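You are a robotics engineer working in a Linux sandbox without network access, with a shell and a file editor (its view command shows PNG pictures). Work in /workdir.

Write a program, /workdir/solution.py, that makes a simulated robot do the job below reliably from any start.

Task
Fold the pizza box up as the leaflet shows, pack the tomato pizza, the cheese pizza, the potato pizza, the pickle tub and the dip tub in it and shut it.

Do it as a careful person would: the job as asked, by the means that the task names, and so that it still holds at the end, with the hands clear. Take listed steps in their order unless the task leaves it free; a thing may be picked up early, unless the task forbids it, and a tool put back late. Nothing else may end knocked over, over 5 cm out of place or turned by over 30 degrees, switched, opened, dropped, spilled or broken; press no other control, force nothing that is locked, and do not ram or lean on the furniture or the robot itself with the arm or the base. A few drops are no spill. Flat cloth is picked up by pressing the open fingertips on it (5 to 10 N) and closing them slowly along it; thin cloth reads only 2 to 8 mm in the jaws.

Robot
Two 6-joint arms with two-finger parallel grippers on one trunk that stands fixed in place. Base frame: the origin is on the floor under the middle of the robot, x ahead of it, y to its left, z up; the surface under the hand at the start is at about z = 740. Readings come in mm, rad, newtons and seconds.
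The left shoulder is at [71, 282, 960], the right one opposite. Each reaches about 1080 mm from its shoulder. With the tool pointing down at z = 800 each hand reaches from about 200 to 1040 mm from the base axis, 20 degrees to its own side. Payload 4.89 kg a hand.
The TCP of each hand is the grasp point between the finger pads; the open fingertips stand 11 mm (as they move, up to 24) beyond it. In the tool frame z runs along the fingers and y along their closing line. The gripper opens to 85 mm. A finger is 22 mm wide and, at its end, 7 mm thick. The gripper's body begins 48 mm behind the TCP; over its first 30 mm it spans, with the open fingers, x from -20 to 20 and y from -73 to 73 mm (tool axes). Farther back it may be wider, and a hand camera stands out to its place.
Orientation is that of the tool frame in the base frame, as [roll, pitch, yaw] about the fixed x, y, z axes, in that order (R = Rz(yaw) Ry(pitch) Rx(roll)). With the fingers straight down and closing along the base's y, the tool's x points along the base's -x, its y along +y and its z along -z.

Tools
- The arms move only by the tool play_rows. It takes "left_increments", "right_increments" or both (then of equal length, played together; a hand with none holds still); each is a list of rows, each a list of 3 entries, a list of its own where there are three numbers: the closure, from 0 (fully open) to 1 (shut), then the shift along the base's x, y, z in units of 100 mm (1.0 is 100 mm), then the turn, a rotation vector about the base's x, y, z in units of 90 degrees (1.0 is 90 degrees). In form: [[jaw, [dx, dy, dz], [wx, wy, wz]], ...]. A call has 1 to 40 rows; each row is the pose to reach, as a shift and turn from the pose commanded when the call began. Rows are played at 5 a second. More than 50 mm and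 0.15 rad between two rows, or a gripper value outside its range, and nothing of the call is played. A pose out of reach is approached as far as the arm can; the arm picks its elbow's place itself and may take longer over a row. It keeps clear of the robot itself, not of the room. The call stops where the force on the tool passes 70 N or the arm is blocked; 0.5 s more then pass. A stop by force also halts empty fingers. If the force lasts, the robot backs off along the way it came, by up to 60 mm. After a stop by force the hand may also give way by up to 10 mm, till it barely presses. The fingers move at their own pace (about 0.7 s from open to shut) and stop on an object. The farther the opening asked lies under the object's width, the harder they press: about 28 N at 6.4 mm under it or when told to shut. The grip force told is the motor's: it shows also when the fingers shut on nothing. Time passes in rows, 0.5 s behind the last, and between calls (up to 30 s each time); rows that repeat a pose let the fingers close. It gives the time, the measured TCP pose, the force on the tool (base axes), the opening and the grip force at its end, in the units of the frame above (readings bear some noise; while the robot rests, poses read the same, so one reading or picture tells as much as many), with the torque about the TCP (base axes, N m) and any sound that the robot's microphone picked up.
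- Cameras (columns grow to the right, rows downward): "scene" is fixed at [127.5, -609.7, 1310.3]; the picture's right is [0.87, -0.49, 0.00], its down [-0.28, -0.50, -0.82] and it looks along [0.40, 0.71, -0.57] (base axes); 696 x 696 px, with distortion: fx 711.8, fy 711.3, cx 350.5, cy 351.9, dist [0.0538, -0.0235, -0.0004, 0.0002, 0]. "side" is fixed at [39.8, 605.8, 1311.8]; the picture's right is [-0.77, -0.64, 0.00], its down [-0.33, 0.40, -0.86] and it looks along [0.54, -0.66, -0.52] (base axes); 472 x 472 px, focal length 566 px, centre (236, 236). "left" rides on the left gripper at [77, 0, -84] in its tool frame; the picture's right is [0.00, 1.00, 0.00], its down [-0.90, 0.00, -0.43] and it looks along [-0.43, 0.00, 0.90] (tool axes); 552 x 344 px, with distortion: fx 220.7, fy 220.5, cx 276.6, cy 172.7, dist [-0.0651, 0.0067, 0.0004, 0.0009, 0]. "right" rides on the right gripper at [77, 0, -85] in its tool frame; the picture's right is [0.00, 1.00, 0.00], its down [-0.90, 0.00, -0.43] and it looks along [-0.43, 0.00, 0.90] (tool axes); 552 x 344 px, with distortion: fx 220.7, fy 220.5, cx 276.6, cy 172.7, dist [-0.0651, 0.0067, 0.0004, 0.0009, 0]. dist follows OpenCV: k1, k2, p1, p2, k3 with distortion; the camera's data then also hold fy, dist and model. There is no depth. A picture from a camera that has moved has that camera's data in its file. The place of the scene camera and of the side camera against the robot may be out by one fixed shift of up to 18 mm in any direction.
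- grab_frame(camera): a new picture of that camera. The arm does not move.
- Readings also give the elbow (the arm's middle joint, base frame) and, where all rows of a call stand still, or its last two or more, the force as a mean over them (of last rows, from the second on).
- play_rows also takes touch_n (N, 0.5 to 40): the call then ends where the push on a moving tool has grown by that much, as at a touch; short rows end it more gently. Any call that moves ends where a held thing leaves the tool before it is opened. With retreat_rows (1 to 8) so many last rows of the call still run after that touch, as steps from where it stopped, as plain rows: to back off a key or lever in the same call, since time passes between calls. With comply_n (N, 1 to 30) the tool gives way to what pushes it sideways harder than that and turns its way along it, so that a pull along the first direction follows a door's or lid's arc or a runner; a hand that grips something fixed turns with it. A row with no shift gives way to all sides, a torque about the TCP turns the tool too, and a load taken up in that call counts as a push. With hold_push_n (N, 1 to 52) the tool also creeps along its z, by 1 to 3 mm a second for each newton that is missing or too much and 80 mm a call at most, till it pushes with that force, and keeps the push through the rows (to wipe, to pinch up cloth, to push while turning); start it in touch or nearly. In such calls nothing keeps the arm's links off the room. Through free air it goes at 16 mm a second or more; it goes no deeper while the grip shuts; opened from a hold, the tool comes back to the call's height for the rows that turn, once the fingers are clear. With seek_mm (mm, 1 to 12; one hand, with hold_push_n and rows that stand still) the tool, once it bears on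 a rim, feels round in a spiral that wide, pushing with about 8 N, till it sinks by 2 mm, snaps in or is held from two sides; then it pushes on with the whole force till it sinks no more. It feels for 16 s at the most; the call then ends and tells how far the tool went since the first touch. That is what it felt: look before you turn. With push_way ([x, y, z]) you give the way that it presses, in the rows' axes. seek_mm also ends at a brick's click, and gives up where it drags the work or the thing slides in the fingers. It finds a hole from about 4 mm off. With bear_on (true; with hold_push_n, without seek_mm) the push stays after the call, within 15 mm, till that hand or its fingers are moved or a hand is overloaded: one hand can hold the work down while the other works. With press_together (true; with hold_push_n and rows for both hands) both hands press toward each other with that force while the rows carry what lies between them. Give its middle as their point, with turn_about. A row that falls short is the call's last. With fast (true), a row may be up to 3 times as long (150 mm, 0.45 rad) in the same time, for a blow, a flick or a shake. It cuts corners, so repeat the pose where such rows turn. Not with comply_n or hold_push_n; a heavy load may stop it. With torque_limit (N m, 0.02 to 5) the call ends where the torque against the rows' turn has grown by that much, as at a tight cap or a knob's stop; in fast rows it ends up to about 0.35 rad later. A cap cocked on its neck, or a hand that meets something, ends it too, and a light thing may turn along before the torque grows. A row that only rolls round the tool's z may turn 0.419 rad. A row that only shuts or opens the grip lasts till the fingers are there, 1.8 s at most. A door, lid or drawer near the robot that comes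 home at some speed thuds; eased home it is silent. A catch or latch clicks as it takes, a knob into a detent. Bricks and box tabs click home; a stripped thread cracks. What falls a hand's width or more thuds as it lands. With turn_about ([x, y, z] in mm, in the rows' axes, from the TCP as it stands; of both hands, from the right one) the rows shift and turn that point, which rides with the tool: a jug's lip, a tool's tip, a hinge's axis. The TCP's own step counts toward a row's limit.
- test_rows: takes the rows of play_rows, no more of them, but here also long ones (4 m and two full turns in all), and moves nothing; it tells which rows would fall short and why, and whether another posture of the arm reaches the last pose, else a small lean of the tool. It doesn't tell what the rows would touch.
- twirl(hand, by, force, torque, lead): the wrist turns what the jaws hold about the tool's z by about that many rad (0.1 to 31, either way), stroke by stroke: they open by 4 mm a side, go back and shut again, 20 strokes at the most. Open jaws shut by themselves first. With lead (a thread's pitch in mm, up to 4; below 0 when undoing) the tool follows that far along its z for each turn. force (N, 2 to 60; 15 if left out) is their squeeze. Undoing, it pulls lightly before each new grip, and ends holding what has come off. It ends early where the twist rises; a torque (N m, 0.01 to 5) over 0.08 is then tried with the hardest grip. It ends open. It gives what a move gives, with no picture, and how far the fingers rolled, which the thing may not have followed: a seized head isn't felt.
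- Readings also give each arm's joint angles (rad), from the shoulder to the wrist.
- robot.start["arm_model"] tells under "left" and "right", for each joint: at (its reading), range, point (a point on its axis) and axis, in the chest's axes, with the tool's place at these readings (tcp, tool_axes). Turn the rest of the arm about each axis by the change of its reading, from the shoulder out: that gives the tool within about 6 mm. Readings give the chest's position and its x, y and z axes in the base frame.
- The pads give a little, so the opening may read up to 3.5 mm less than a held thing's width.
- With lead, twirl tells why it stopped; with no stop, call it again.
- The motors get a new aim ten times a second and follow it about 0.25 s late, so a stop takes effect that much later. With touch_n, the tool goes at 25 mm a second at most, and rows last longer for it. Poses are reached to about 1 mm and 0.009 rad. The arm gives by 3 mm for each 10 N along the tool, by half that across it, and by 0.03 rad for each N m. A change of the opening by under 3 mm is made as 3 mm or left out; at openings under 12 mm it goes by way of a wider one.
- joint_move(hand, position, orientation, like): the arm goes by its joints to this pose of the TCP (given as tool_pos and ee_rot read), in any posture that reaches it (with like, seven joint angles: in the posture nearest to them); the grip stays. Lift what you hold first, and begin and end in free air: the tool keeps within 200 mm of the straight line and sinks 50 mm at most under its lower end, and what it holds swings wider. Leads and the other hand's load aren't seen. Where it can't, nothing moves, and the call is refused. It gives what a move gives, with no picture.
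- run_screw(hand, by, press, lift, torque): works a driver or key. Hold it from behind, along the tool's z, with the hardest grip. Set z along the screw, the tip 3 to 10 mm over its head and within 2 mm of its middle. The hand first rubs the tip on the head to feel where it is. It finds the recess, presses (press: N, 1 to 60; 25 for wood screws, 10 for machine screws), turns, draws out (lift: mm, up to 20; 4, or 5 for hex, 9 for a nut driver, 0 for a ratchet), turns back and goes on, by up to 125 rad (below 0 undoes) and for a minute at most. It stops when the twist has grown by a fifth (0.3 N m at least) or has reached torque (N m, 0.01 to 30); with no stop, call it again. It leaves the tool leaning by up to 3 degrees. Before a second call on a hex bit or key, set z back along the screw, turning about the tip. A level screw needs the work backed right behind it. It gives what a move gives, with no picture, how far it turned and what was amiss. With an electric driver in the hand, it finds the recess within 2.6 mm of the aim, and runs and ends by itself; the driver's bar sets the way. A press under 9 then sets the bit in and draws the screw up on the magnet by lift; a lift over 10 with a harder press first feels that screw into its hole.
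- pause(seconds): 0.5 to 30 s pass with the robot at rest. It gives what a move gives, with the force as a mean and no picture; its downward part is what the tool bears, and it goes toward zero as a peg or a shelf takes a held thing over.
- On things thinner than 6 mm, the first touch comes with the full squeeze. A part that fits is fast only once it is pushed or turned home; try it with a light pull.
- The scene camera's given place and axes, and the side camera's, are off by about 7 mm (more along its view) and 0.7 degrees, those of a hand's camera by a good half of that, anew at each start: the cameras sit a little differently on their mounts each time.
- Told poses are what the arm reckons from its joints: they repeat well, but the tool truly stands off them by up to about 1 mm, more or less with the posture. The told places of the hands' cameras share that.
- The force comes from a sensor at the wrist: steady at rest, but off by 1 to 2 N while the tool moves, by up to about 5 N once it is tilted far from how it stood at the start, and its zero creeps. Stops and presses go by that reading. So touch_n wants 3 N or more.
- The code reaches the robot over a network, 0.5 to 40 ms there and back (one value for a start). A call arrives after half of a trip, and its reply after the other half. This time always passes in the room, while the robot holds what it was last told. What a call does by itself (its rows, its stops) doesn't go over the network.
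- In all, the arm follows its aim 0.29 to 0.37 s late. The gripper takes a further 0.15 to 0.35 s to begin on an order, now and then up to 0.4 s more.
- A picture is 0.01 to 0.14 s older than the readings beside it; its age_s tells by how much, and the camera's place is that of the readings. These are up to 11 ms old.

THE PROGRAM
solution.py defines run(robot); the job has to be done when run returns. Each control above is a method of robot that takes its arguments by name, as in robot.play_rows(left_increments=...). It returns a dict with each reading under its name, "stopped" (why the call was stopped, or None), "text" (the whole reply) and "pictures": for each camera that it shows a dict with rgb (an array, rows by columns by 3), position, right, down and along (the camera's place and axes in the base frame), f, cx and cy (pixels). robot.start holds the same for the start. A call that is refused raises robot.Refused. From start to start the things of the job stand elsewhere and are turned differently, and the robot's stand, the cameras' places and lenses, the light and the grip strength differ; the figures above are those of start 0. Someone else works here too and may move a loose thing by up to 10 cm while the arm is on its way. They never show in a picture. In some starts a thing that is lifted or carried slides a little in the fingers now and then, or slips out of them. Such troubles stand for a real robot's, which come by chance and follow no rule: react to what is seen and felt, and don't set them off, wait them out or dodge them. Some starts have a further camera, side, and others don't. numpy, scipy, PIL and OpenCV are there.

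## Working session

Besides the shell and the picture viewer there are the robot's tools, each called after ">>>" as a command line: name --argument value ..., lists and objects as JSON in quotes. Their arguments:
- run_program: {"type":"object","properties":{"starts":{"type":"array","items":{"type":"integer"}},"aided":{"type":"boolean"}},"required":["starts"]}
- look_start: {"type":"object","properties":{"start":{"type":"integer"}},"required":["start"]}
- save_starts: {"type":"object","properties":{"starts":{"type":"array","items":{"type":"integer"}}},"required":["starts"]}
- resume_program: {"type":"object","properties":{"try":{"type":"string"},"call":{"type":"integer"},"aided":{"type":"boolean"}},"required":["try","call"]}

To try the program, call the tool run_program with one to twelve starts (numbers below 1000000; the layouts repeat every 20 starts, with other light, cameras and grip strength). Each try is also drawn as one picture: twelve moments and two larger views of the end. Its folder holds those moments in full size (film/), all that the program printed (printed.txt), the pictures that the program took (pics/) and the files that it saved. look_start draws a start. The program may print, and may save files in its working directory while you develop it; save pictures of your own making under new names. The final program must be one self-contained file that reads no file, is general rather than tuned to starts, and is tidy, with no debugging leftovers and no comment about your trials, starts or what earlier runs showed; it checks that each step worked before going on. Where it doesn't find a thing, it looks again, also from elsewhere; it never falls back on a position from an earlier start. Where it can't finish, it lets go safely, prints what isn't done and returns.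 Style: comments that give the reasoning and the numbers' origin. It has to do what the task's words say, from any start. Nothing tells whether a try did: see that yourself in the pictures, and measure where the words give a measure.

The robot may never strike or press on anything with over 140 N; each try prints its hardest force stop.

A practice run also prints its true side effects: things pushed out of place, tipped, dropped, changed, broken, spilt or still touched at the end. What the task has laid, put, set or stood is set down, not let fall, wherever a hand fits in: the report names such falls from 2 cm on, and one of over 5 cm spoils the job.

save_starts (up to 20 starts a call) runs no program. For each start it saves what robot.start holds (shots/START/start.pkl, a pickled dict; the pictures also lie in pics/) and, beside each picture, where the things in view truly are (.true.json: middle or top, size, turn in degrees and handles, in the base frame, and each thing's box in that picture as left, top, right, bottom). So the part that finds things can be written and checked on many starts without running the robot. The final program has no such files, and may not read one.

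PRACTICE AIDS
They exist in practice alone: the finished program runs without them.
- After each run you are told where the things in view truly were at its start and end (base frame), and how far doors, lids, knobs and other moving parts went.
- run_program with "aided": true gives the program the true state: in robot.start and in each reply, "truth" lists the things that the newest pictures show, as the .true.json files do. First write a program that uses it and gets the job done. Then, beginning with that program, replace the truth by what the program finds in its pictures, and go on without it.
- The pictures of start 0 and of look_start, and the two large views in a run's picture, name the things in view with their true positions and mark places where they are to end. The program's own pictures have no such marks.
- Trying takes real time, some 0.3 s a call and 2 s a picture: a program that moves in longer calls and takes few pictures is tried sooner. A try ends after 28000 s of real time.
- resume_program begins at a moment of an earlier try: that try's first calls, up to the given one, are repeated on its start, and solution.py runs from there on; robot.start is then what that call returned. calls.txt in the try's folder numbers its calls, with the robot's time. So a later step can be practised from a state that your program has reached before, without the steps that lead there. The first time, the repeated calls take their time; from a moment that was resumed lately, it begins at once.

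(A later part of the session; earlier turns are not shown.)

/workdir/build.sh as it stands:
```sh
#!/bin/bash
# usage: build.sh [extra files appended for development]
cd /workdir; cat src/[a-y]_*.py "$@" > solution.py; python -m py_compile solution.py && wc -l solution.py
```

>>> run_program --starts '[27,57,79,65,18,11,3,12]' --aided true

```text
start 27: the program crashed; ended at 2 s after 2 calls; force stops 0; side effects: none; picture: runs/044_start27/film.png
truly, at the start (base frame, mm): pizza box middle [486.0, 135.0, 741.0], turned -156.0 degrees; tomato pizza middle [719.0, 156.0, 750.0], turned 158.0 degrees; pizza box inside top [487.0, 133.0, 743.0], turned -156.0 degrees; cheese pizza middle [759.0, 45.0, 750.0], turned 160.0 degrees; potato pizza middle [760.0, -153.0, 750.0], turned 118.0 degrees; pickle tub middle [747.0, 258.0, 750.0], turned -144.0 degrees; dip tub middle [684.0, -278.0, 750.0], turned 135.0 degrees; pizza box left side middle [588.0, 180.0, 741.0], turned to 0.0 degrees (shut 90.0, open 0.0); pizza box left front ear middle [540.0, 287.0, 741.0], turned to -0.0 degrees (shut 90.0, open 0.0); pizza box front wall middle [439.0, 241.0, 741.0], turned to -0.0 degrees (shut 90.0, open 0.0); pizza box wall top middle [428.0, 267.0, 741.0], turned to -0.0 degrees (shut 90.0, open 0.0); pizza box left back ear middle [634.0, 74.0, 741.0], turned to 0.0 degrees (shut 90.0, open 0.0); pizza box inner wall middle [417.0, 292.0, 741.0], turned to 0.0 degrees (shut 90.0, open 0.0); pizza box back wall middle [533.0, 28.0, 741.0], turned to -0.0 degrees (shut 90.0, open 0.0); pizza box lid flap middle [620.0, -171.0, 741.0], turned to 0.0 degrees (shut 90.0, open 0.0); pizza box right side middle [384.0, 90.0, 741.0], turned to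 0.0 degrees (shut 90.0, open 0.0)
truly, at the end (base frame, mm): pizza box middle [486.0, 135.0, 741.0], turned -156.0 degrees; tomato pizza middle [719.0, 156.0, 750.0], turned 158.0 degrees; pizza box inside top [487.0, 133.0, 743.0], turned -156.0 degrees; cheese pizza middle [759.0, 45.0, 750.0], turned 160.0 degrees; potato pizza middle [760.0, -153.0, 750.0], turned 118.0 degrees; pickle tub middle [747.0, 258.0, 750.0], turned -144.0 degrees; dip tub middle [684.0, -278.0, 750.0], turned 135.0 degrees; pizza box front wall middle [439.0, 241.0, 741.0], turned to -0.0 degrees (shut 90.0, open 0.0); pizza box wall top middle [428.0, 267.0, 741.0], turned to -0.0 degrees (shut 90.0, open 0.0); pizza box right front ear middle [337.0, 198.0, 741.0], turned to -0.0 degrees (shut 90.0, open 0.0); pizza box right lid wing middle [486.0, -117.0, 741.0], turned to 0.0 degrees (shut 90.0, open 0.0); pizza box inner wall middle [417.0, 292.0, 741.0], turned to 0.0 degrees (shut 90.0, open 0.0); pizza box right side middle [384.0, 90.0, 741.0], turned to 0.0 degrees (shut 90.0, open 0.0); chicken bite middle [442.0, -360.0, 758.0], turned -90.0 degrees; pizza box left front ear middle [540.0, 287.0, 741.0], turned to -0.0 degrees (shut 90.0, open 0.0); pizza box left side middle [588.0, 180.0, 741.0], turned to 0.0 degrees (shut 90.0, open 0.0)
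truly, parts that move: pizza box left side turns from 90 (shut) to 0 (open) degrees: 0 at the start, 0 to 0 on the way, 0 at the end; pizza box left front ear turns from 90 (shut) to 0 (open) degrees: -0 at the start, -0 to -0 on the way, -0 at the end; pizza box front wall turns from 90 (shut) to 0 (open) degrees: -0 at the start, -0 to -0 on the way, -0 at the end; pizza box wall top turns from 90 (shut) to 0 (open) degrees: -0 at the start, -0 to -0 on the way, -0 at the end; pizza box left back ear turns from 90 (shut) to 0 (open) degrees: 0 at the start, 0 to 0 on the way, 0 at the end; pizza box inner wall turns from 90 (shut) to 0 (open) degrees: 0 at the start, 0 to 0 on the way, 0 at the end; pizza box back wall turns from 90 (shut) to 0 (open) degrees: -0 at the start, -0 to -0 on the way, -0 at the end; pizza box lid flap turns from 90 (shut) to 0 (open) degrees: 0 at the start, 0 to 0 on the way, 0 at the end
Traceback (most recent call last):
  File "solution.py", line 529, in run
    j.survey(); print(np.round(j.box.place,1),T['pizza box']['centre'],T['pizza box']['yaw'],round(time.process_time()-t,1),a.reply['t'])
    ~~~~~~~~^^
  File "solution.py", line 510, in survey
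    views = self.find_blank()
  File "solution.py", line 490, in find_blank
    views = [self.view(hand) for hand in HANDS]
             ~~~~~~~~~^^^^^^
  File "solution.py", line 525, in view
    r=grab(camera=h); log.append((tag,h,{t['name']:t['centre'] for t in r['truth']}))
                                                   ~^^^^^^^^^^
KeyError: 'centre'

start 57: the program crashed; ended at 2 s after 2 calls; force stops 0; side effects: none; picture: runs/044_start57/film.png
truly, at the start (base frame, mm): pizza box middle [539.0, -31.0, 741.0], turned 151.0 degrees; tomato pizza middle [762.0, 76.0, 750.0], turned -131.0 degrees; pizza box inside top [538.0, -33.0, 743.0], turned 151.0 degrees; cheese pizza middle [772.0, -31.0, 750.0], turned -175.0 degrees; potato pizza middle [756.0, -135.0, 750.0], turned 139.0 degrees; pickle tub middle [700.0, 183.0, 750.0], turned 69.0 degrees; dip tub middle [662.0, -303.0, 750.0], turned -118.0 degrees; pizza box right front ear middle [498.0, 125.0, 741.0], turned to -0.0 degrees (shut 90.0, open 0.0); pizza box wall top middle [608.0, 95.0, 741.0], turned to -0.0 degrees (shut 90.0, open 0.0); pizza box inner wall middle [622.0, 119.0, 741.0], turned to 0.0 degrees (shut 90.0, open 0.0); pizza box front wall middle [595.0, 71.0, 741.0], turned to -0.0 degrees (shut 90.0, open 0.0); pizza box right side middle [441.0, 23.0, 741.0], turned to 0.0 degrees (shut 90.0, open 0.0); pizza box left lid wing middle [515.0, -282.0, 741.0], turned to 0.0 degrees (shut 90.0, open 0.0); pizza box left back ear middle [579.0, -186.0, 741.0], turned to 0.0 degrees (shut 90.0, open 0.0); pizza box left front ear middle [693.0, 18.0, 741.0], turned to -0.0 degrees (shut 90.0, open 0.0); small croquette middle [520.0, -465.0, 759.0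], turned -90.0 degrees
truly, at the end (base frame, mm): pizza box middle [539.0, -31.0, 741.0], turned 151.0 degrees; tomato pizza middle [762.0, 76.0, 750.0], turned -131.0 degrees; pizza box inside top [538.0, -33.0, 743.0], turned 151.0 degrees; cheese pizza middle [772.0, -31.0, 750.0], turned -175.0 degrees; potato pizza middle [756.0, -135.0, 750.0], turned 139.0 degrees; pickle tub middle [700.0, 183.0, 750.0], turned 69.0 degrees; dip tub middle [662.0, -303.0, 750.0], turned -118.0 degrees; pizza box lid middle [428.0, -230.0, 741.0], turned to 0.0 degrees (shut 90.0, open 0.0); pizza box back wall middle [482.0, -133.0, 741.0], turned to -0.0 degrees (shut 90.0, open 0.0); pizza box right lid wing middle [338.0, -184.0, 741.0], turned to 0.0 degrees (shut 90.0, open 0.0); pizza box right front ear middle [498.0, 125.0, 741.0], turned to -0.0 degrees (shut 90.0, open 0.0); pizza box right back ear middle [385.0, -78.0, 741.0], turned to 0.0 degrees (shut 90.0, open 0.0); pizza box left lid wing middle [515.0, -282.0, 741.0], turned to 0.0 degrees (shut 90.0, open 0.0); pizza box lid flap middle [377.0, -323.0, 741.0], turned to 0.0 degrees (shut 90.0, open 0.0); pizza box left back ear middle [579.0, -186.0, 741.0], turned to 0.0 degrees (shut 90.0, open 0.0); pizza box right side middle [441.0, 23.0, 741.0], turned to 0.0 degrees (shut 90.0, open 0.0)
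truly, parts that move: pizza box right front ear turns from 90 (shut) to 0 (open) degrees: -0 at the start, -0 to -0 on the way, -0 at the end; pizza box wall top turns from 90 (shut) to 0 (open) degrees: -0 at the start, -0 to -0 on the way, -0 at the end; pizza box inner wall turns from 90 (shut) to 0 (open) degrees: 0 at the start, 0 to 0 on the way, 0 at the end; pizza box front wall turns from 90 (shut) to 0 (open) degrees: -0 at the start, -0 to -0 on the way, -0 at the end; pizza box right side turns from 90 (shut) to 0 (open) degrees: 0 at the start, 0 to 0 on the way, 0 at the end; pizza box left lid wing turns from 90 (shut) to 0 (open) degrees: 0 at the start, 0 to 0 on the way, 0 at the end; pizza box left back ear turns from 90 (shut) to 0 (open) degrees: 0 at the start, 0 to 0 on the way, 0 at the end; pizza box left front ear turns from 90 (shut) to 0 (open) degrees: -0 at the start, -0 to -0 on the way, -0 at the end
Traceback (most recent call last):
  File "solution.py", line 529, in run
    j.survey(); print(np.round(j.box.place,1),T['pizza box']['centre'],T['pizza box']['yaw'],round(time.process_time()-t,1),a.reply['t'])
    ~~~~~~~~^^
  File "solution.py", line 510, in survey
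    views = self.find_blank()
  File "solution.py", line 490, in find_blank
    views = [self.view(hand) for hand in HANDS]
             ~~~~~~~~~^^^^^^
  File "solution.py", line 525, in view
    r=grab(camera=h); log.append((tag,h,{t['name']:t['centre'] for t in r['truth']}))
                                                   ~^^^^^^^^^^
KeyError: 'centre'

start 79: the program crashed; ended at 2 s after 2 calls; force stops 0; side effects: none; picture: runs/044_start79/film.png
truly, at the start (base frame, mm): pizza box middle [526.0, 68.0, 741.0], turned -172.0 degrees; tomato pizza middle [735.0, 172.0, 750.0], turned 91.0 degrees; pizza box inside top [526.0, 66.0, 743.0], turned -172.0 degrees; cheese pizza middle [799.0, 72.0, 750.0], turned -28.0 degrees; potato pizza middle [797.0, -24.0, 750.0], turned -160.0 degrees; pickle tub middle [748.0, 293.0, 750.0], turned 5.0 degrees; dip tub middle [741.0, -189.0, 750.0], turned -171.0 degrees; pizza box left front ear middle [620.0, 200.0, 741.0], turned to -0.0 degrees (shut 90.0, open 0.0); pizza box inner wall middle [502.0, 238.0, 741.0], turned to 0.0 degrees (shut 90.0, open 0.0); pizza box wall top middle [506.0, 211.0, 741.0], turned to -0.0 degrees (shut 90.0, open 0.0); pizza box front wall middle [510.0, 183.0, 741.0], turned to -0.0 degrees (shut 90.0, open 0.0); pizza box left side middle [636.0, 84.0, 741.0], turned to 0.0 degrees (shut 90.0, open 0.0); pizza box right front ear middle [400.0, 169.0, 741.0], turned to -0.0 degrees (shut 90.0, open 0.0); pizza box lid middle [558.0, -157.0, 741.0], turned to 0.0 degrees (shut 90.0, open 0.0); pizza box lid flap middle [573.0, -262.0, 741.0], turned to 0.0 degrees (shut 90.0, open 0.0); pizza box left lid wing middle [659.0, -146.0, 741.0], turned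 to 0.0 degrees (shut 90.0, open 0.0)
truly, at the end (base frame, mm): pizza box middle [526.0, 68.0, 741.0], turned -172.0 degrees; tomato pizza middle [735.0, 172.0, 750.0], turned 91.0 degrees; pizza box inside top [526.0, 66.0, 743.0], turned -172.0 degrees; cheese pizza middle [799.0, 72.0, 750.0], turned -28.0 degrees; potato pizza middle [797.0, -24.0, 750.0], turned -160.0 degrees; pickle tub middle [748.0, 293.0, 750.0], turned 5.0 degrees; dip tub middle [741.0, -189.0, 750.0], turned -171.0 degrees; pizza box right lid wing middle [458.0, -174.0, 741.0], turned to 0.0 degrees (shut 90.0, open 0.0); pizza box right front ear middle [400.0, 169.0, 741.0], turned to -0.0 degrees (shut 90.0, open 0.0); pizza box wall top middle [506.0, 211.0, 741.0], turned to -0.0 degrees (shut 90.0, open 0.0); pizza box front wall middle [510.0, 183.0, 741.0], turned to -0.0 degrees (shut 90.0, open 0.0); pizza box inner wall middle [502.0, 238.0, 741.0], turned to 0.0 degrees (shut 90.0, open 0.0); pizza box right back ear middle [433.0, -62.0, 741.0], turned to 0.0 degrees (shut 90.0, open 0.0); pizza box lid middle [558.0, -157.0, 741.0], turned to 0.0 degrees (shut 90.0, open 0.0); pizza box right side middle [416.0, 53.0, 741.0], turned to 0.0 degrees (shut 90.0, open 0.0); chicken bite middle [492.0, -360.0, 758.0], turned -90.0 degrees
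truly, parts that move: pizza box left front ear turns from 90 (shut) to 0 (open) degrees: -0 at the start, -0 to -0 on the way, -0 at the end; pizza box inner wall turns from 90 (shut) to 0 (open) degrees: 0 at the start, 0 to 0 on the way, 0 at the end; pizza box wall top turns from 90 (shut) to 0 (open) degrees: -0 at the start, -0 to -0 on the way, -0 at the end; pizza box front wall turns from 90 (shut) to 0 (open) degrees: -0 at the start, -0 to -0 on the way, -0 at the end; pizza box left side turns from 90 (shut) to 0 (open) degrees: 0 at the start, 0 to 0 on the way, 0 at the end; pizza box right front ear turns from 90 (shut) to 0 (open) degrees: -0 at the start, -0 to -0 on the way, -0 at the end; pizza box lid turns from 90 (shut) to 0 (open) degrees: 0 at the start, 0 to 0 on the way, 0 at the end; pizza box lid flap turns from 90 (shut) to 0 (open) degrees: 0 at the start, 0 to 0 on the way, 0 at the end
Traceback (most recent call last):
  File "solution.py", line 529, in run
    j.survey(); print(np.round(j.box.place,1),T['pizza box']['centre'],T['pizza box']['yaw'],round(time.process_time()-t,1),a.reply['t'])
    ~~~~~~~~^^
  File "solution.py", line 510, in survey
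    views = self.find_blank()
  File "solution.py", line 490, in find_blank
    views = [self.view(hand) for hand in HANDS]
             ~~~~~~~~~^^^^^^
  File "solution.py", line 525, in view
    r=grab(camera=h); log.append((tag,h,{t['name']:t['centre'] for t in r['truth']}))
                                                   ~^^^^^^^^^^
KeyError: 'centre'

start 65: the program crashed; ended at 2 s after 2 calls; force stops 0; side effects: none; picture: runs/044_start65/film.png
truly, at the start (base frame, mm): pizza box middle [507.0, 94.0, 741.0], turned -165.0 degrees; tomato pizza middle [696.0, 180.0, 750.0], turned 115.0 degrees; pizza box inside top [507.0, 92.0, 743.0], turned -165.0 degrees; cheese pizza middle [676.0, 277.0, 750.0], turned -91.0 degrees; potato pizza middle [772.0, -50.0, 750.0], turned -148.0 degrees; pickle tub middle [744.0, 32.0, 750.0], turned -11.0 degrees; dip tub middle [745.0, -145.0, 750.0], turned -101.0 degrees; pizza box left front ear middle [583.0, 236.0, 741.0], turned to -0.0 degrees (shut 90.0, open 0.0); pizza box inner wall middle [461.0, 259.0, 741.0], turned to 0.0 degrees (shut 90.0, open 0.0); pizza box left lid wing middle [665.0, -102.0, 741.0], turned to 0.0 degrees (shut 90.0, open 0.0); pizza box wall top middle [469.0, 233.0, 741.0], turned to -0.0 degrees (shut 90.0, open 0.0); pizza box front wall middle [476.0, 206.0, 741.0], turned to -0.0 degrees (shut 90.0, open 0.0); pizza box left side middle [614.0, 123.0, 741.0], turned to 0.0 degrees (shut 90.0, open 0.0); pizza box lid flap middle [595.0, -228.0, 741.0], turned to 0.0 degrees (shut 90.0, open 0.0); pizza box lid middle [567.0, -125.0, 741.0], turned to 0.0 degrees (shut 90.0, open 0.0); pizza box left back ear middle [645.0, 12.0, 741.0], turned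 to 0.0 degrees (shut 90.0, open 0.0)
truly, at the end (base frame, mm): pizza box middle [507.0, 94.0, 741.0], turned -165.0 degrees; tomato pizza middle [696.0, 180.0, 750.0], turned 115.0 degrees; pizza box inside top [507.0, 92.0, 743.0], turned -165.0 degrees; cheese pizza middle [676.0, 277.0, 750.0], turned -91.0 degrees; potato pizza middle [772.0, -50.0, 750.0], turned -148.0 degrees; pickle tub middle [744.0, 32.0, 750.0], turned -11.0 degrees; dip tub middle [745.0, -145.0, 750.0], turned -101.0 degrees; pizza box front wall middle [476.0, 206.0, 741.0], turned to -0.0 degrees (shut 90.0, open 0.0); pizza box right lid wing middle [470.0, -155.0, 741.0], turned to 0.0 degrees (shut 90.0, open 0.0); pizza box wall top middle [469.0, 233.0, 741.0], turned to -0.0 degrees (shut 90.0, open 0.0); pizza box right front ear middle [369.0, 178.0, 741.0], turned to -0.0 degrees (shut 90.0, open 0.0); pizza box inner wall middle [461.0, 259.0, 741.0], turned to 0.0 degrees (shut 90.0, open 0.0); pizza box right side middle [400.0, 64.0, 741.0], turned to 0.0 degrees (shut 90.0, open 0.0); chicken bite middle [442.0, -360.0, 758.0], turned -90.0 degrees; pizza box right back ear middle [431.0, -47.0, 741.0], turned to 0.0 degrees (shut 90.0, open 0.0); pizza box lid middle [567.0, -125.0, 741.0], turned to 0.0 degrees (shut 90.0, open 0.0)
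truly, parts that move: pizza box left front ear turns from 90 (shut) to 0 (open) degrees: -0 at the start, -0 to -0 on the way, -0 at the end; pizza box inner wall turns from 90 (shut) to 0 (open) degrees: 0 at the start, 0 to 0 on the way, 0 at the end; pizza box left lid wing turns from 90 (shut) to 0 (open) degrees: 0 at the start, 0 to 0 on the way, 0 at the end; pizza box wall top turns from 90 (shut) to 0 (open) degrees: -0 at the start, -0 to -0 on the way, -0 at the end; pizza box front wall turns from 90 (shut) to 0 (open) degrees: -0 at the start, -0 to -0 on the way, -0 at the end; pizza box left side turns from 90 (shut) to 0 (open) degrees: 0 at the start, 0 to 0 on the way, 0 at the end; pizza box lid flap turns from 90 (shut) to 0 (open) degrees: 0 at the start, 0 to 0 on the way, 0 at the end; pizza box lid turns from 90 (shut) to 0 (open) degrees: 0 at the start, 0 to 0 on the way, 0 at the end
Traceback (most recent call last):
  File "solution.py", line 529, in run
    j.survey(); print(np.round(j.box.place,1),T['pizza box']['centre'],T['pizza box']['yaw'],round(time.process_time()-t,1),a.reply['t'])
    ~~~~~~~~^^
  File "solution.py", line 510, in survey
    views = self.find_blank()
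  File "solution.py", line 490, in find_blank
    views = [self.view(hand) for hand in HANDS]
             ~~~~~~~~~^^^^^^
  File "solution.py", line 525, in view
    r=grab(camera=h); log.append((tag,h,{t['name']:t['centre'] for t in r['truth']}))
                                                   ~^^^^^^^^^^
KeyError: 'centre'

start 18: the program crashed; ended at 2 s after 2 calls; force stops 0; side effects: none; picture: runs/044_start18/film.png
truly, at the start (base frame, mm): pizza box middle [425.0, 13.0, 741.0], turned -172.0 degrees; tomato pizza middle [654.0, 37.0, 750.0], turned 163.0 degrees; pizza box inside top [425.0, 11.0, 743.0], turned -172.0 degrees; cheese pizza middle [772.0, 215.0, 750.0], turned -157.0 degrees; potato pizza middle [660.0, -104.0, 750.0], turned 22.0 degrees; pickle tub middle [670.0, 165.0, 750.0], turned -70.0 degrees; dip tub middle [665.0, -192.0, 750.0], turned -120.0 degrees; leaflet middle [834.0, -78.0, 873.0], turned -90.0 degrees; pizza box left lid wing middle [557.0, -201.0, 741.0], turned to 0.0 degrees (shut 90.0, open 0.0); pizza box left front ear middle [518.0, 145.0, 741.0], turned to -0.0 degrees (shut 90.0, open 0.0); pizza box left back ear middle [551.0, -86.0, 741.0], turned to 0.0 degrees (shut 90.0, open 0.0); pizza box inner wall middle [401.0, 183.0, 741.0], turned to 0.0 degrees (shut 90.0, open 0.0); pizza box lid middle [456.0, -212.0, 741.0], turned to 0.0 degrees (shut 90.0, open 0.0); pizza box wall top middle [405.0, 156.0, 741.0], turned to -0.0 degrees (shut 90.0, open 0.0); pizza box left side middle [535.0, 28.0, 741.0], turned to 0.0 degrees (shut 90.0, open 0.0); pizza box front wall middle [409.0, 128.0, 741.0], turned to -0.0 degrees (shut 90.0, open 0.0)
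truly, at the end (base frame, mm): pizza box middle [425.0, 13.0, 741.0], turned -172.0 degrees; tomato pizza middle [654.0, 37.0, 750.0], turned 163.0 degrees; pizza box inside top [425.0, 11.0, 743.0], turned -172.0 degrees; cheese pizza middle [772.0, 215.0, 750.0], turned -157.0 degrees; potato pizza middle [660.0, -104.0, 750.0], turned 22.0 degrees; pickle tub middle [670.0, 165.0, 750.0], turned -70.0 degrees; dip tub middle [665.0, -192.0, 750.0], turned -120.0 degrees; pizza box inner wall middle [401.0, 183.0, 741.0], turned to 0.0 degrees (shut 90.0, open 0.0); pizza box lid middle [456.0, -212.0, 741.0], turned to 0.0 degrees (shut 90.0, open 0.0); pizza box wall top middle [405.0, 156.0, 741.0], turned to -0.0 degrees (shut 90.0, open 0.0); pizza box front wall middle [409.0, 128.0, 741.0], turned to -0.0 degrees (shut 90.0, open 0.0); pizza box right lid wing middle [356.0, -229.0, 741.0], turned to 0.0 degrees (shut 90.0, open 0.0); pizza box back wall middle [441.0, -102.0, 741.0], turned to -0.0 degrees (shut 90.0, open 0.0); pizza box left front ear middle [518.0, 145.0, 741.0], turned to -0.0 degrees (shut 90.0, open 0.0); pizza box right back ear middle [331.0, -117.0, 741.0], turned to 0.0 degrees (shut 90.0, open 0.0); pizza box left lid wing middle [557.0, -201.0, 741.0], turned to 0.0 degrees (shut 90.0, open 0.0)
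truly, parts that move: pizza box left lid wing turns from 90 (shut) to 0 (open) degrees: 0 at the start, 0 to 0 on the way, 0 at the end; pizza box left front ear turns from 90 (shut) to 0 (open) degrees: -0 at the start, -0 to -0 on the way, -0 at the end; pizza box left back ear turns from 90 (shut) to 0 (open) degrees: 0 at the start, 0 to 0 on the way, 0 at the end; pizza box inner wall turns from 90 (shut) to 0 (open) degrees: 0 at the start, 0 to 0 on the way, 0 at the end; pizza box lid turns from 90 (shut) to 0 (open) degrees: 0 at the start, 0 to 0 on the way, 0 at the end; pizza box wall top turns from 90 (shut) to 0 (open) degrees: -0 at the start, -0 to -0 on the way, -0 at the end; pizza box left side turns from 90 (shut) to 0 (open) degrees: 0 at the start, 0 to 0 on the way, 0 at the end; pizza box front wall turns from 90 (shut) to 0 (open) degrees: -0 at the start, -0 to -0 on the way, -0 at the end
Traceback (most recent call last):
  File "solution.py", line 529, in run
    j.survey(); print(np.round(j.box.place,1),T['pizza box']['centre'],T['pizza box']['yaw'],round(time.process_time()-t,1),a.reply['t'])
    ~~~~~~~~^^
  File "solution.py", line 510, in survey
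    views = self.find_blank()
  File "solution.py", line 490, in find_blank
    views = [self.view(hand) for hand in HANDS]
             ~~~~~~~~~^^^^^^
  File "solution.py", line 525, in view
    r=grab(camera=h); log.append((tag,h,{t['name']:t['centre'] for t in r['truth']}))
                                                   ~^^^^^^^^^^
KeyError: 'centre'

start 11: the program crashed; ended at 3 s after 2 calls; force stops 0; side effects: none; picture: runs/044_start11/film.png
truly, at the start (base frame, mm): pizza box middle [424.0, 160.0, 741.0], turned 7.0 degrees; tomato pizza middle [699.0, 132.0, 750.0], turned 115.0 degrees; pizza box inside top [423.0, 161.0, 743.0], turned 7.0 degrees; cheese pizza middle [646.0, 26.0, 750.0], turned -10.0 degrees; potato pizza middle [597.0, -68.0, 750.0], turned -82.0 degrees; pickle tub middle [720.0, 227.0, 750.0], turned 50.0 degrees; dip tub middle [650.0, -208.0, 750.0], turned -101.0 degrees; cheese potato price card middle [782.0, 518.0, 781.0], turned -90.0 degrees; card holder middle [781.0, 633.0, 811.0], turned -90.0 degrees; potato rack middle [602.0, 575.0, 765.0], turned -90.0 degrees; slotted block middle [782.0, 575.0, 754.0], turned -90.0 degrees; pizza box right lid wing middle [496.0, 401.0, 741.0], turned to 0.0 degrees (shut 90.0, open 0.0); pizza box right back ear middle [520.0, 288.0, 741.0], turned to 0.0 degrees (shut 90.0, open 0.0); small croquette middle [470.0, -365.0, 759.0], turned -90.0 degrees; leaflet middle [884.0, -21.0, 873.0], turned -90.0 degrees; sauce tub middle [582.0, -470.0, 755.0], turned -90.0 degrees
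truly, at the end (base frame, mm): pizza box middle [424.0, 160.0, 741.0], turned 7.0 degrees; tomato pizza middle [699.0, 132.0, 750.0], turned 115.0 degrees; pizza box inside top [423.0, 161.0, 743.0], turned 7.0 degrees; cheese pizza middle [646.0, 26.0, 750.0], turned -10.0 degrees; potato pizza middle [597.0, -68.0, 750.0], turned -82.0 degrees; pickle tub middle [720.0, 227.0, 750.0], turned 50.0 degrees; dip tub middle [650.0, -208.0, 750.0], turned -101.0 degrees; pizza box back wall middle [409.0, 275.0, 741.0], turned to -0.0 degrees (shut 90.0, open 0.0); pizza box right side middle [534.0, 173.0, 741.0], turned to -0.0 degrees (shut 90.0, open 0.0); pizza box left side middle [313.0, 146.0, 741.0], turned to -0.0 degrees (shut 90.0, open 0.0); pizza box right back ear middle [520.0, 288.0, 741.0], turned to 0.0 degrees (shut 90.0, open 0.0); chicken bite middle [392.0, -360.0, 758.0], turned -90.0 degrees; pizza box front wall middle [438.0, 44.0, 741.0], turned to -0.0 degrees (shut 90.0, open 0.0); small croquette middle [470.0, -365.0, 759.0], turned -90.0 degrees; pizza box left back ear middle [299.0, 261.0, 741.0], turned to 0.0 degrees (shut 90.0, open 0.0); pizza box wall top middle [441.0, 17.0, 741.0], turned to 0.0 degrees (shut 90.0, open 0.0)
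truly, parts that move: pizza box right lid wing turns from 90 (shut) to 0 (open) degrees: 0 at the start, 0 to 0 on the way, 0 at the end; pizza box right back ear turns from 90 (shut) to 0 (open) degrees: 0 at the start, 0 to 0 on the way, 0 at the end; pizza box back wall turns from 90 (shut) to 0 (open) degrees: -0 at the start, -0 to -0 on the way, -0 at the end; pizza box right side turns from 90 (shut) to 0 (open) degrees: -0 at the start, -0 to -0 on the way, -0 at the end; pizza box left side turns from 90 (shut) to 0 (open) degrees: -0 at the start, -0 to -0 on the way, -0 at the end; pizza box front wall turns from 90 (shut) to 0 (open) degrees: -0 at the start, -0 to -0 on the way, -0 at the end; pizza box left back ear turns from 90 (shut) to 0 (open) degrees: 0 at the start, 0 to 0 on the way, 0 at the end; pizza box wall top turns from 90 (shut) to 0 (open) degrees: 0 at the start, 0 to 0 on the way, 0 at the end
Traceback (most recent call last):
  File "solution.py", line 529, in run
    j.survey(); print(np.round(j.box.place,1),T['pizza box']['centre'],T['pizza box']['yaw'],round(time.process_time()-t,1),a.reply['t'])
    ~~~~~~~~^^
  File "solution.py", line 510, in survey
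    views = self.find_blank()
  File "solution.py", line 490, in find_blank
    views = [self.view(hand) for hand in HANDS]
             ~~~~~~~~~^^^^^^
  File "solution.py", line 525, in view
    r=grab(camera=h); log.append((tag,h,{t['name']:t['centre'] for t in r['truth']}))
                                                   ~^^^^^^^^^^
KeyError: 'centre'

start 3: the program crashed; ended at 2 s after 2 calls; force stops 0; side effects: none; picture: runs/044_start3/film.png
truly, at the start (base frame, mm): pizza box middle [550.0, -67.0, 741.0], turned 174.0 degrees; tomato pizza middle [810.0, 116.0, 750.0], turned 43.0 degrees; pizza box inside top [550.0, -68.0, 743.0], turned 174.0 degrees; cheese pizza middle [818.0, -146.0, 750.0], turned 156.0 degrees; potato pizza middle [691.0, -403.0, 750.0], turned -111.0 degrees; pickle tub middle [789.0, -29.0, 750.0], turned -7.0 degrees; dip tub middle [799.0, -314.0, 750.0], turned 50.0 degrees; pizza box lid flap middle [516.0, -399.0, 741.0], turned to 0.0 degrees (shut 90.0, open 0.0); pizza box lid middle [527.0, -293.0, 741.0], turned to 0.0 degrees (shut 90.0, open 0.0); pizza box left lid wing middle [627.0, -306.0, 741.0], turned to 0.0 degrees (shut 90.0, open 0.0); pizza box right lid wing middle [426.0, -286.0, 741.0], turned to 0.0 degrees (shut 90.0, open 0.0); chicken bite middle [492.0, -510.0, 758.0], turned -90.0 degrees; small croquette middle [570.0, -515.0, 759.0], turned -90.0 degrees; pizza box back wall middle [538.0, -182.0, 741.0], turned to -0.0 degrees (shut 90.0, open 0.0); pizza box left back ear middle [649.0, -193.0, 741.0], turned to 0.0 degrees (shut 90.0, open 0.0); pizza box right back ear middle [428.0, -170.0, 741.0], turned to 0.0 degrees (shut 90.0, open 0.0)
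truly, at the end (base frame, mm): pizza box middle [550.0, -67.0, 741.0], turned 174.0 degrees; tomato pizza middle [810.0, 116.0, 750.0], turned 43.0 degrees; pizza box inside top [550.0, -68.0, 743.0], turned 174.0 degrees; cheese pizza middle [818.0, -146.0, 750.0], turned 156.0 degrees; potato pizza middle [691.0, -403.0, 750.0], turned -111.0 degrees; pickle tub middle [789.0, -29.0, 750.0], turned -7.0 degrees; dip tub middle [799.0, -314.0, 750.0], turned 50.0 degrees; pizza box right back ear middle [428.0, -170.0, 741.0], turned to 0.0 degrees (shut 90.0, open 0.0); pizza box right lid wing middle [426.0, -286.0, 741.0], turned to 0.0 degrees (shut 90.0, open 0.0); pizza box back wall middle [538.0, -182.0, 741.0], turned to -0.0 degrees (shut 90.0, open 0.0); pizza box right front ear middle [452.0, 62.0, 741.0], turned to -0.0 degrees (shut 90.0, open 0.0); pizza box right side middle [440.0, -55.0, 741.0], turned to 0.0 degrees (shut 90.0, open 0.0); pizza box lid middle [527.0, -293.0, 741.0], turned to 0.0 degrees (shut 90.0, open 0.0); pizza box inner wall middle [568.0, 104.0, 741.0], turned to 0.0 degrees (shut 90.0, open 0.0); pizza box wall top middle [565.0, 77.0, 741.0], turned to -0.0 degrees (shut 90.0, open 0.0); pizza box front wall middle [562.0, 49.0, 741.0], turned to -0.0 degrees (shut 90.0, open 0.0)
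truly, parts that move: pizza box lid flap turns from 90 (shut) to 0 (open) degrees: 0 at the start, 0 to 0 on the way, 0 at the end; pizza box lid turns from 90 (shut) to 0 (open) degrees: 0 at the start, 0 to 0 on the way, 0 at the end; pizza box left lid wing turns from 90 (shut) to 0 (open) degrees: 0 at the start, 0 to 0 on the way, 0 at the end; pizza box right lid wing turns from 90 (shut) to 0 (open) degrees: 0 at the start, 0 to 0 on the way, 0 at the end; pizza box back wall turns from 90 (shut) to 0 (open) degrees: -0 at the start, -0 to -0 on the way, -0 at the end; pizza box left back ear turns from 90 (shut) to 0 (open) degrees: 0 at the start, 0 to 0 on the way, 0 at the end; pizza box right back ear turns from 90 (shut) to 0 (open) degrees: 0 at the start, 0 to 0 on the way, 0 at the end; pizza box right front ear turns from 90 (shut) to 0 (open) degrees: -0 at the start, -0 to -0 on the way, -0 at the end
Traceback (most recent call last):
  File "solution.py", line 529, in run
    j.survey(); print(np.round(j.box.place,1),T['pizza box']['centre'],T['pizza box']['yaw'],round(time.process_time()-t,1),a.reply['t'])
    ~~~~~~~~^^
  File "solution.py", line 510, in survey
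    views = self.find_blank()
  File "solution.py", line 490, in find_blank
    views = [self.view(hand) for hand in HANDS]
             ~~~~~~~~~^^^^^^
  File "solution.py", line 525, in view
    r=grab(camera=h); log.append((tag,h,{t['name']:t['centre'] for t in r['truth']}))
                                                   ~^^^^^^^^^^
KeyError: 'centre'

start 12: the program crashed; ended at 2 s after 2 calls; force stops 0; side effects: none; picture: runs/044_start12/film.png
truly, at the start (base frame, mm): pizza box middle [580.0, 45.0, 741.0], turned 167.0 degrees; tomato pizza middle [831.0, 68.0, 750.0], turned -3.0 degrees; pizza box inside top [580.0, 43.0, 743.0], turned 167.0 degrees; cheese pizza middle [799.0, -13.0, 750.0], turned 168.0 degrees; potato pizza middle [813.0, -101.0, 750.0], turned -160.0 degrees; pickle tub middle [802.0, 156.0, 750.0], turned 168.0 degrees; dip tub middle [726.0, -241.0, 750.0], turned -124.0 degrees; pizza box right front ear middle [500.0, 185.0, 741.0], turned to -0.0 degrees (shut 90.0, open 0.0); pizza box inner wall middle [620.0, 212.0, 741.0], turned to 0.0 degrees (shut 90.0, open 0.0); pizza box wall top middle [614.0, 185.0, 741.0], turned to -0.0 degrees (shut 90.0, open 0.0); pizza box front wall middle [607.0, 158.0, 741.0], turned to -0.0 degrees (shut 90.0, open 0.0); pizza box right side middle [472.0, 71.0, 741.0], turned to 0.0 degrees (shut 90.0, open 0.0); pizza box left lid wing middle [625.0, -203.0, 741.0], turned to 0.0 degrees (shut 90.0, open 0.0); small croquette middle [570.0, -415.0, 759.0], turned -90.0 degrees; pizza box left front ear middle [716.0, 133.0, 741.0], turned to -0.0 degrees (shut 90.0, open 0.0); pizza box lid flap middle [503.0, -280.0, 741.0], turned to 0.0 degrees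 (shut 90.0, open 0.0)
truly, at the end (base frame, mm): pizza box middle [580.0, 45.0, 741.0], turned 167.0 degrees; tomato pizza middle [831.0, 68.0, 750.0], turned -3.0 degrees; pizza box inside top [580.0, 43.0, 743.0], turned 167.0 degrees; cheese pizza middle [799.0, -13.0, 750.0], turned 168.0 degrees; potato pizza middle [813.0, -101.0, 750.0], turned -160.0 degrees; pickle tub middle [802.0, 156.0, 750.0], turned 168.0 degrees; dip tub middle [726.0, -241.0, 750.0], turned -124.0 degrees; pizza box right lid wing middle [428.0, -156.0, 741.0], turned to 0.0 degrees (shut 90.0, open 0.0); pizza box right front ear middle [500.0, 185.0, 741.0], turned to -0.0 degrees (shut 90.0, open 0.0); pizza box lid middle [527.0, -176.0, 741.0], turned to 0.0 degrees (shut 90.0, open 0.0); pizza box lid flap middle [503.0, -280.0, 741.0], turned to 0.0 degrees (shut 90.0, open 0.0); pizza box right side middle [472.0, 71.0, 741.0], turned to 0.0 degrees (shut 90.0, open 0.0); pizza box right back ear middle [445.0, -42.0, 741.0], turned to 0.0 degrees (shut 90.0, open 0.0); pizza box back wall middle [553.0, -68.0, 741.0], turned to -0.0 degrees (shut 90.0, open 0.0); pizza box front wall middle [607.0, 158.0, 741.0], turned to -0.0 degrees (shut 90.0, open 0.0); pizza box wall top middle [614.0, 185.0, 741.0], turned to -0.0 degrees (shut 90.0, open 0.0)
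truly, parts that move: pizza box right front ear turns from 90 (shut) to 0 (open) degrees: -0 at the start, -0 to -0 on the way, -0 at the end; pizza box inner wall turns from 90 (shut) to 0 (open) degrees: 0 at the start, 0 to 0 on the way, 0 at the end; pizza box wall top turns from 90 (shut) to 0 (open) degrees: -0 at the start, -0 to -0 on the way, -0 at the end; pizza box front wall turns from 90 (shut) to 0 (open) degrees: -0 at the start, -0 to -0 on the way, -0 at the end; pizza box right side turns from 90 (shut) to 0 (open) degrees: 0 at the start, 0 to 0 on the way, 0 at the end; pizza box left lid wing turns from 90 (shut) to 0 (open) degrees: 0 at the start, 0 to 0 on the way, 0 at the end; pizza box left front ear turns from 90 (shut) to 0 (open) degrees: -0 at the start, -0 to -0 on the way, -0 at the end; pizza box lid flap turns from 90 (shut) to 0 (open) degrees: 0 at the start, 0 to 0 on the way, 0 at the end
Traceback (most recent call last):
  File "solution.py", line 529, in run
    j.survey(); print(np.round(j.box.place,1),T['pizza box']['centre'],T['pizza box']['yaw'],round(time.process_time()-t,1),a.reply['t'])
    ~~~~~~~~^^
  File "solution.py", line 510, in survey
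    views = self.find_blank()
  File "solution.py", line 490, in find_blank
    views = [self.view(hand) for hand in HANDS]
             ~~~~~~~~~^^^^^^
  File "solution.py", line 525, in view
    r=grab(camera=h); log.append((tag,h,{t['name']:t['centre'] for t in r['truth']}))
                                                   ~^^^^^^^^^^
KeyError: 'centre'
```

```bash
cd /workdir; sed -i "s/{t\['name'\]:t\['centre'\] for t in r\['truth'\]}/{t['name']:t.get('centre') for t in r['truth']}/" dev/r_items.py; ./build.sh dev/r_items.py
```

```text
542 solution.py
```

>>> run_program --starts '[27]' --aided true

```text
start 27: the program ran to its end; ended at 53 s after 41 calls; force stops 0; side effects: none; picture: runs/045_start27/film.png
truly, at the start (base frame, mm): pizza box middle [486.0, 135.0, 741.0], turned -156.0 degrees; tomato pizza middle [719.0, 156.0, 750.0], turned 158.0 degrees; pizza box inside top [487.0, 133.0, 743.0], turned -156.0 degrees; cheese pizza middle [759.0, 45.0, 750.0], turned 160.0 degrees; potato pizza middle [760.0, -153.0, 750.0], turned 118.0 degrees; pickle tub middle [747.0, 258.0, 750.0], turned -144.0 degrees; dip tub middle [684.0, -278.0, 750.0], turned 135.0 degrees; pizza box left side middle [588.0, 180.0, 741.0], turned to 0.0 degrees (shut 90.0, open 0.0); pizza box left front ear middle [540.0, 287.0, 741.0], turned to -0.0 degrees (shut 90.0, open 0.0); pizza box front wall middle [439.0, 241.0, 741.0], turned to -0.0 degrees (shut 90.0, open 0.0); pizza box wall top middle [428.0, 267.0, 741.0], turned to -0.0 degrees (shut 90.0, open 0.0); pizza box left back ear middle [634.0, 74.0, 741.0], turned to 0.0 degrees (shut 90.0, open 0.0); pizza box inner wall middle [417.0, 292.0, 741.0], turned to 0.0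 degrees (shut 90.0, open 0.0); pizza box back wall middle [533.0, 28.0, 741.0], turned to -0.0 degrees (shut 90.0, open 0.0); pizza box lid flap middle [620.0, -171.0, 741.0], turned to 0.0 degrees (shut 90.0, open 0.0); pizza box right side middle [384.0, 90.0, 741.0], turned to 0.0 degrees (shut 90.0, open 0.0)
truly, at the end (base frame, mm): pizza box middle [486.0, 135.0, 741.0], turned -156.0 degrees; tomato pizza middle [719.0, 156.0, 750.0], turned 158.0 degrees; pizza box inside top [487.0, 133.0, 743.0], turned -156.0 degrees; cheese pizza middle [759.0, 45.0, 750.0], turned 160.0 degrees; potato pizza middle [760.0, -153.0, 750.0], turned 118.0 degrees; pickle tub middle [747.0, 258.0, 750.0], turned -144.0 degrees; dip tub middle [684.0, -278.0, 750.0], turned 135.0 degrees; pizza box lid flap middle [620.0, -171.0, 741.0], turned to 0.0 degrees (shut 90.0, open 0.0); small croquette middle [520.0, -365.0, 759.0], turned -90.0 degrees; sauce tub middle [632.0, -470.0, 755.0], turned -90.0 degrees; round tub lid middle [719.0, -470.0, 745.0], turned -90.0 degrees; pizza box left front ear middle [540.0, 287.0, 741.0], turned to -0.0 degrees (shut 90.0, open 0.0); pizza box inner wall middle [417.0, 292.0, 741.0], turned to 0.0 degrees (shut 90.0, open 0.0); pizza box lid middle [577.0, -73.0, 741.0], turned to 0.0 degrees (shut 90.0, open 0.0); pizza box wall top middle [428.0, 267.0, 741.0], turned to -0.0 degrees (shut 90.0, open 0.0); glazed rib middle [520.0, -465.0, 758.0], turned -90.0 degrees
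truly, parts that move: pizza box left side turns from 90 (shut) to 0 (open) degrees: 0 at the start, 0 to 0 on the way, 0 at the end; pizza box left front ear turns from 90 (shut) to 0 (open) degrees: -0 at the start, -0 to -0 on the way, -0 at the end; pizza box front wall turns from 90 (shut) to 0 (open) degrees: -0 at the start, -0 to -0 on the way, -0 at the end; pizza box wall top turns from 90 (shut) to 0 (open) degrees: -0 at the start, -0 to -0 on the way, -0 at the end; pizza box left back ear turns from 90 (shut) to 0 (open) degrees: 0 at the start, 0 to 0 on the way, 0 at the end; pizza box inner wall turns from 90 (shut) to 0 (open) degrees: 0 at the start, 0 to 0 on the way, 0 at the end; pizza box back wall turns from 90 (shut) to 0 (open) degrees: -0 at the start, -0 to -0 on the way, -0 at the end; pizza box lid flap turns from 90 (shut) to 0 (open) degrees: 0 at the start, 0 to 0 on the way, 0 at the end
[487.  134.8 203.5] [486.0, 135.0, 741.0] -156.0 6.7 17.7
```

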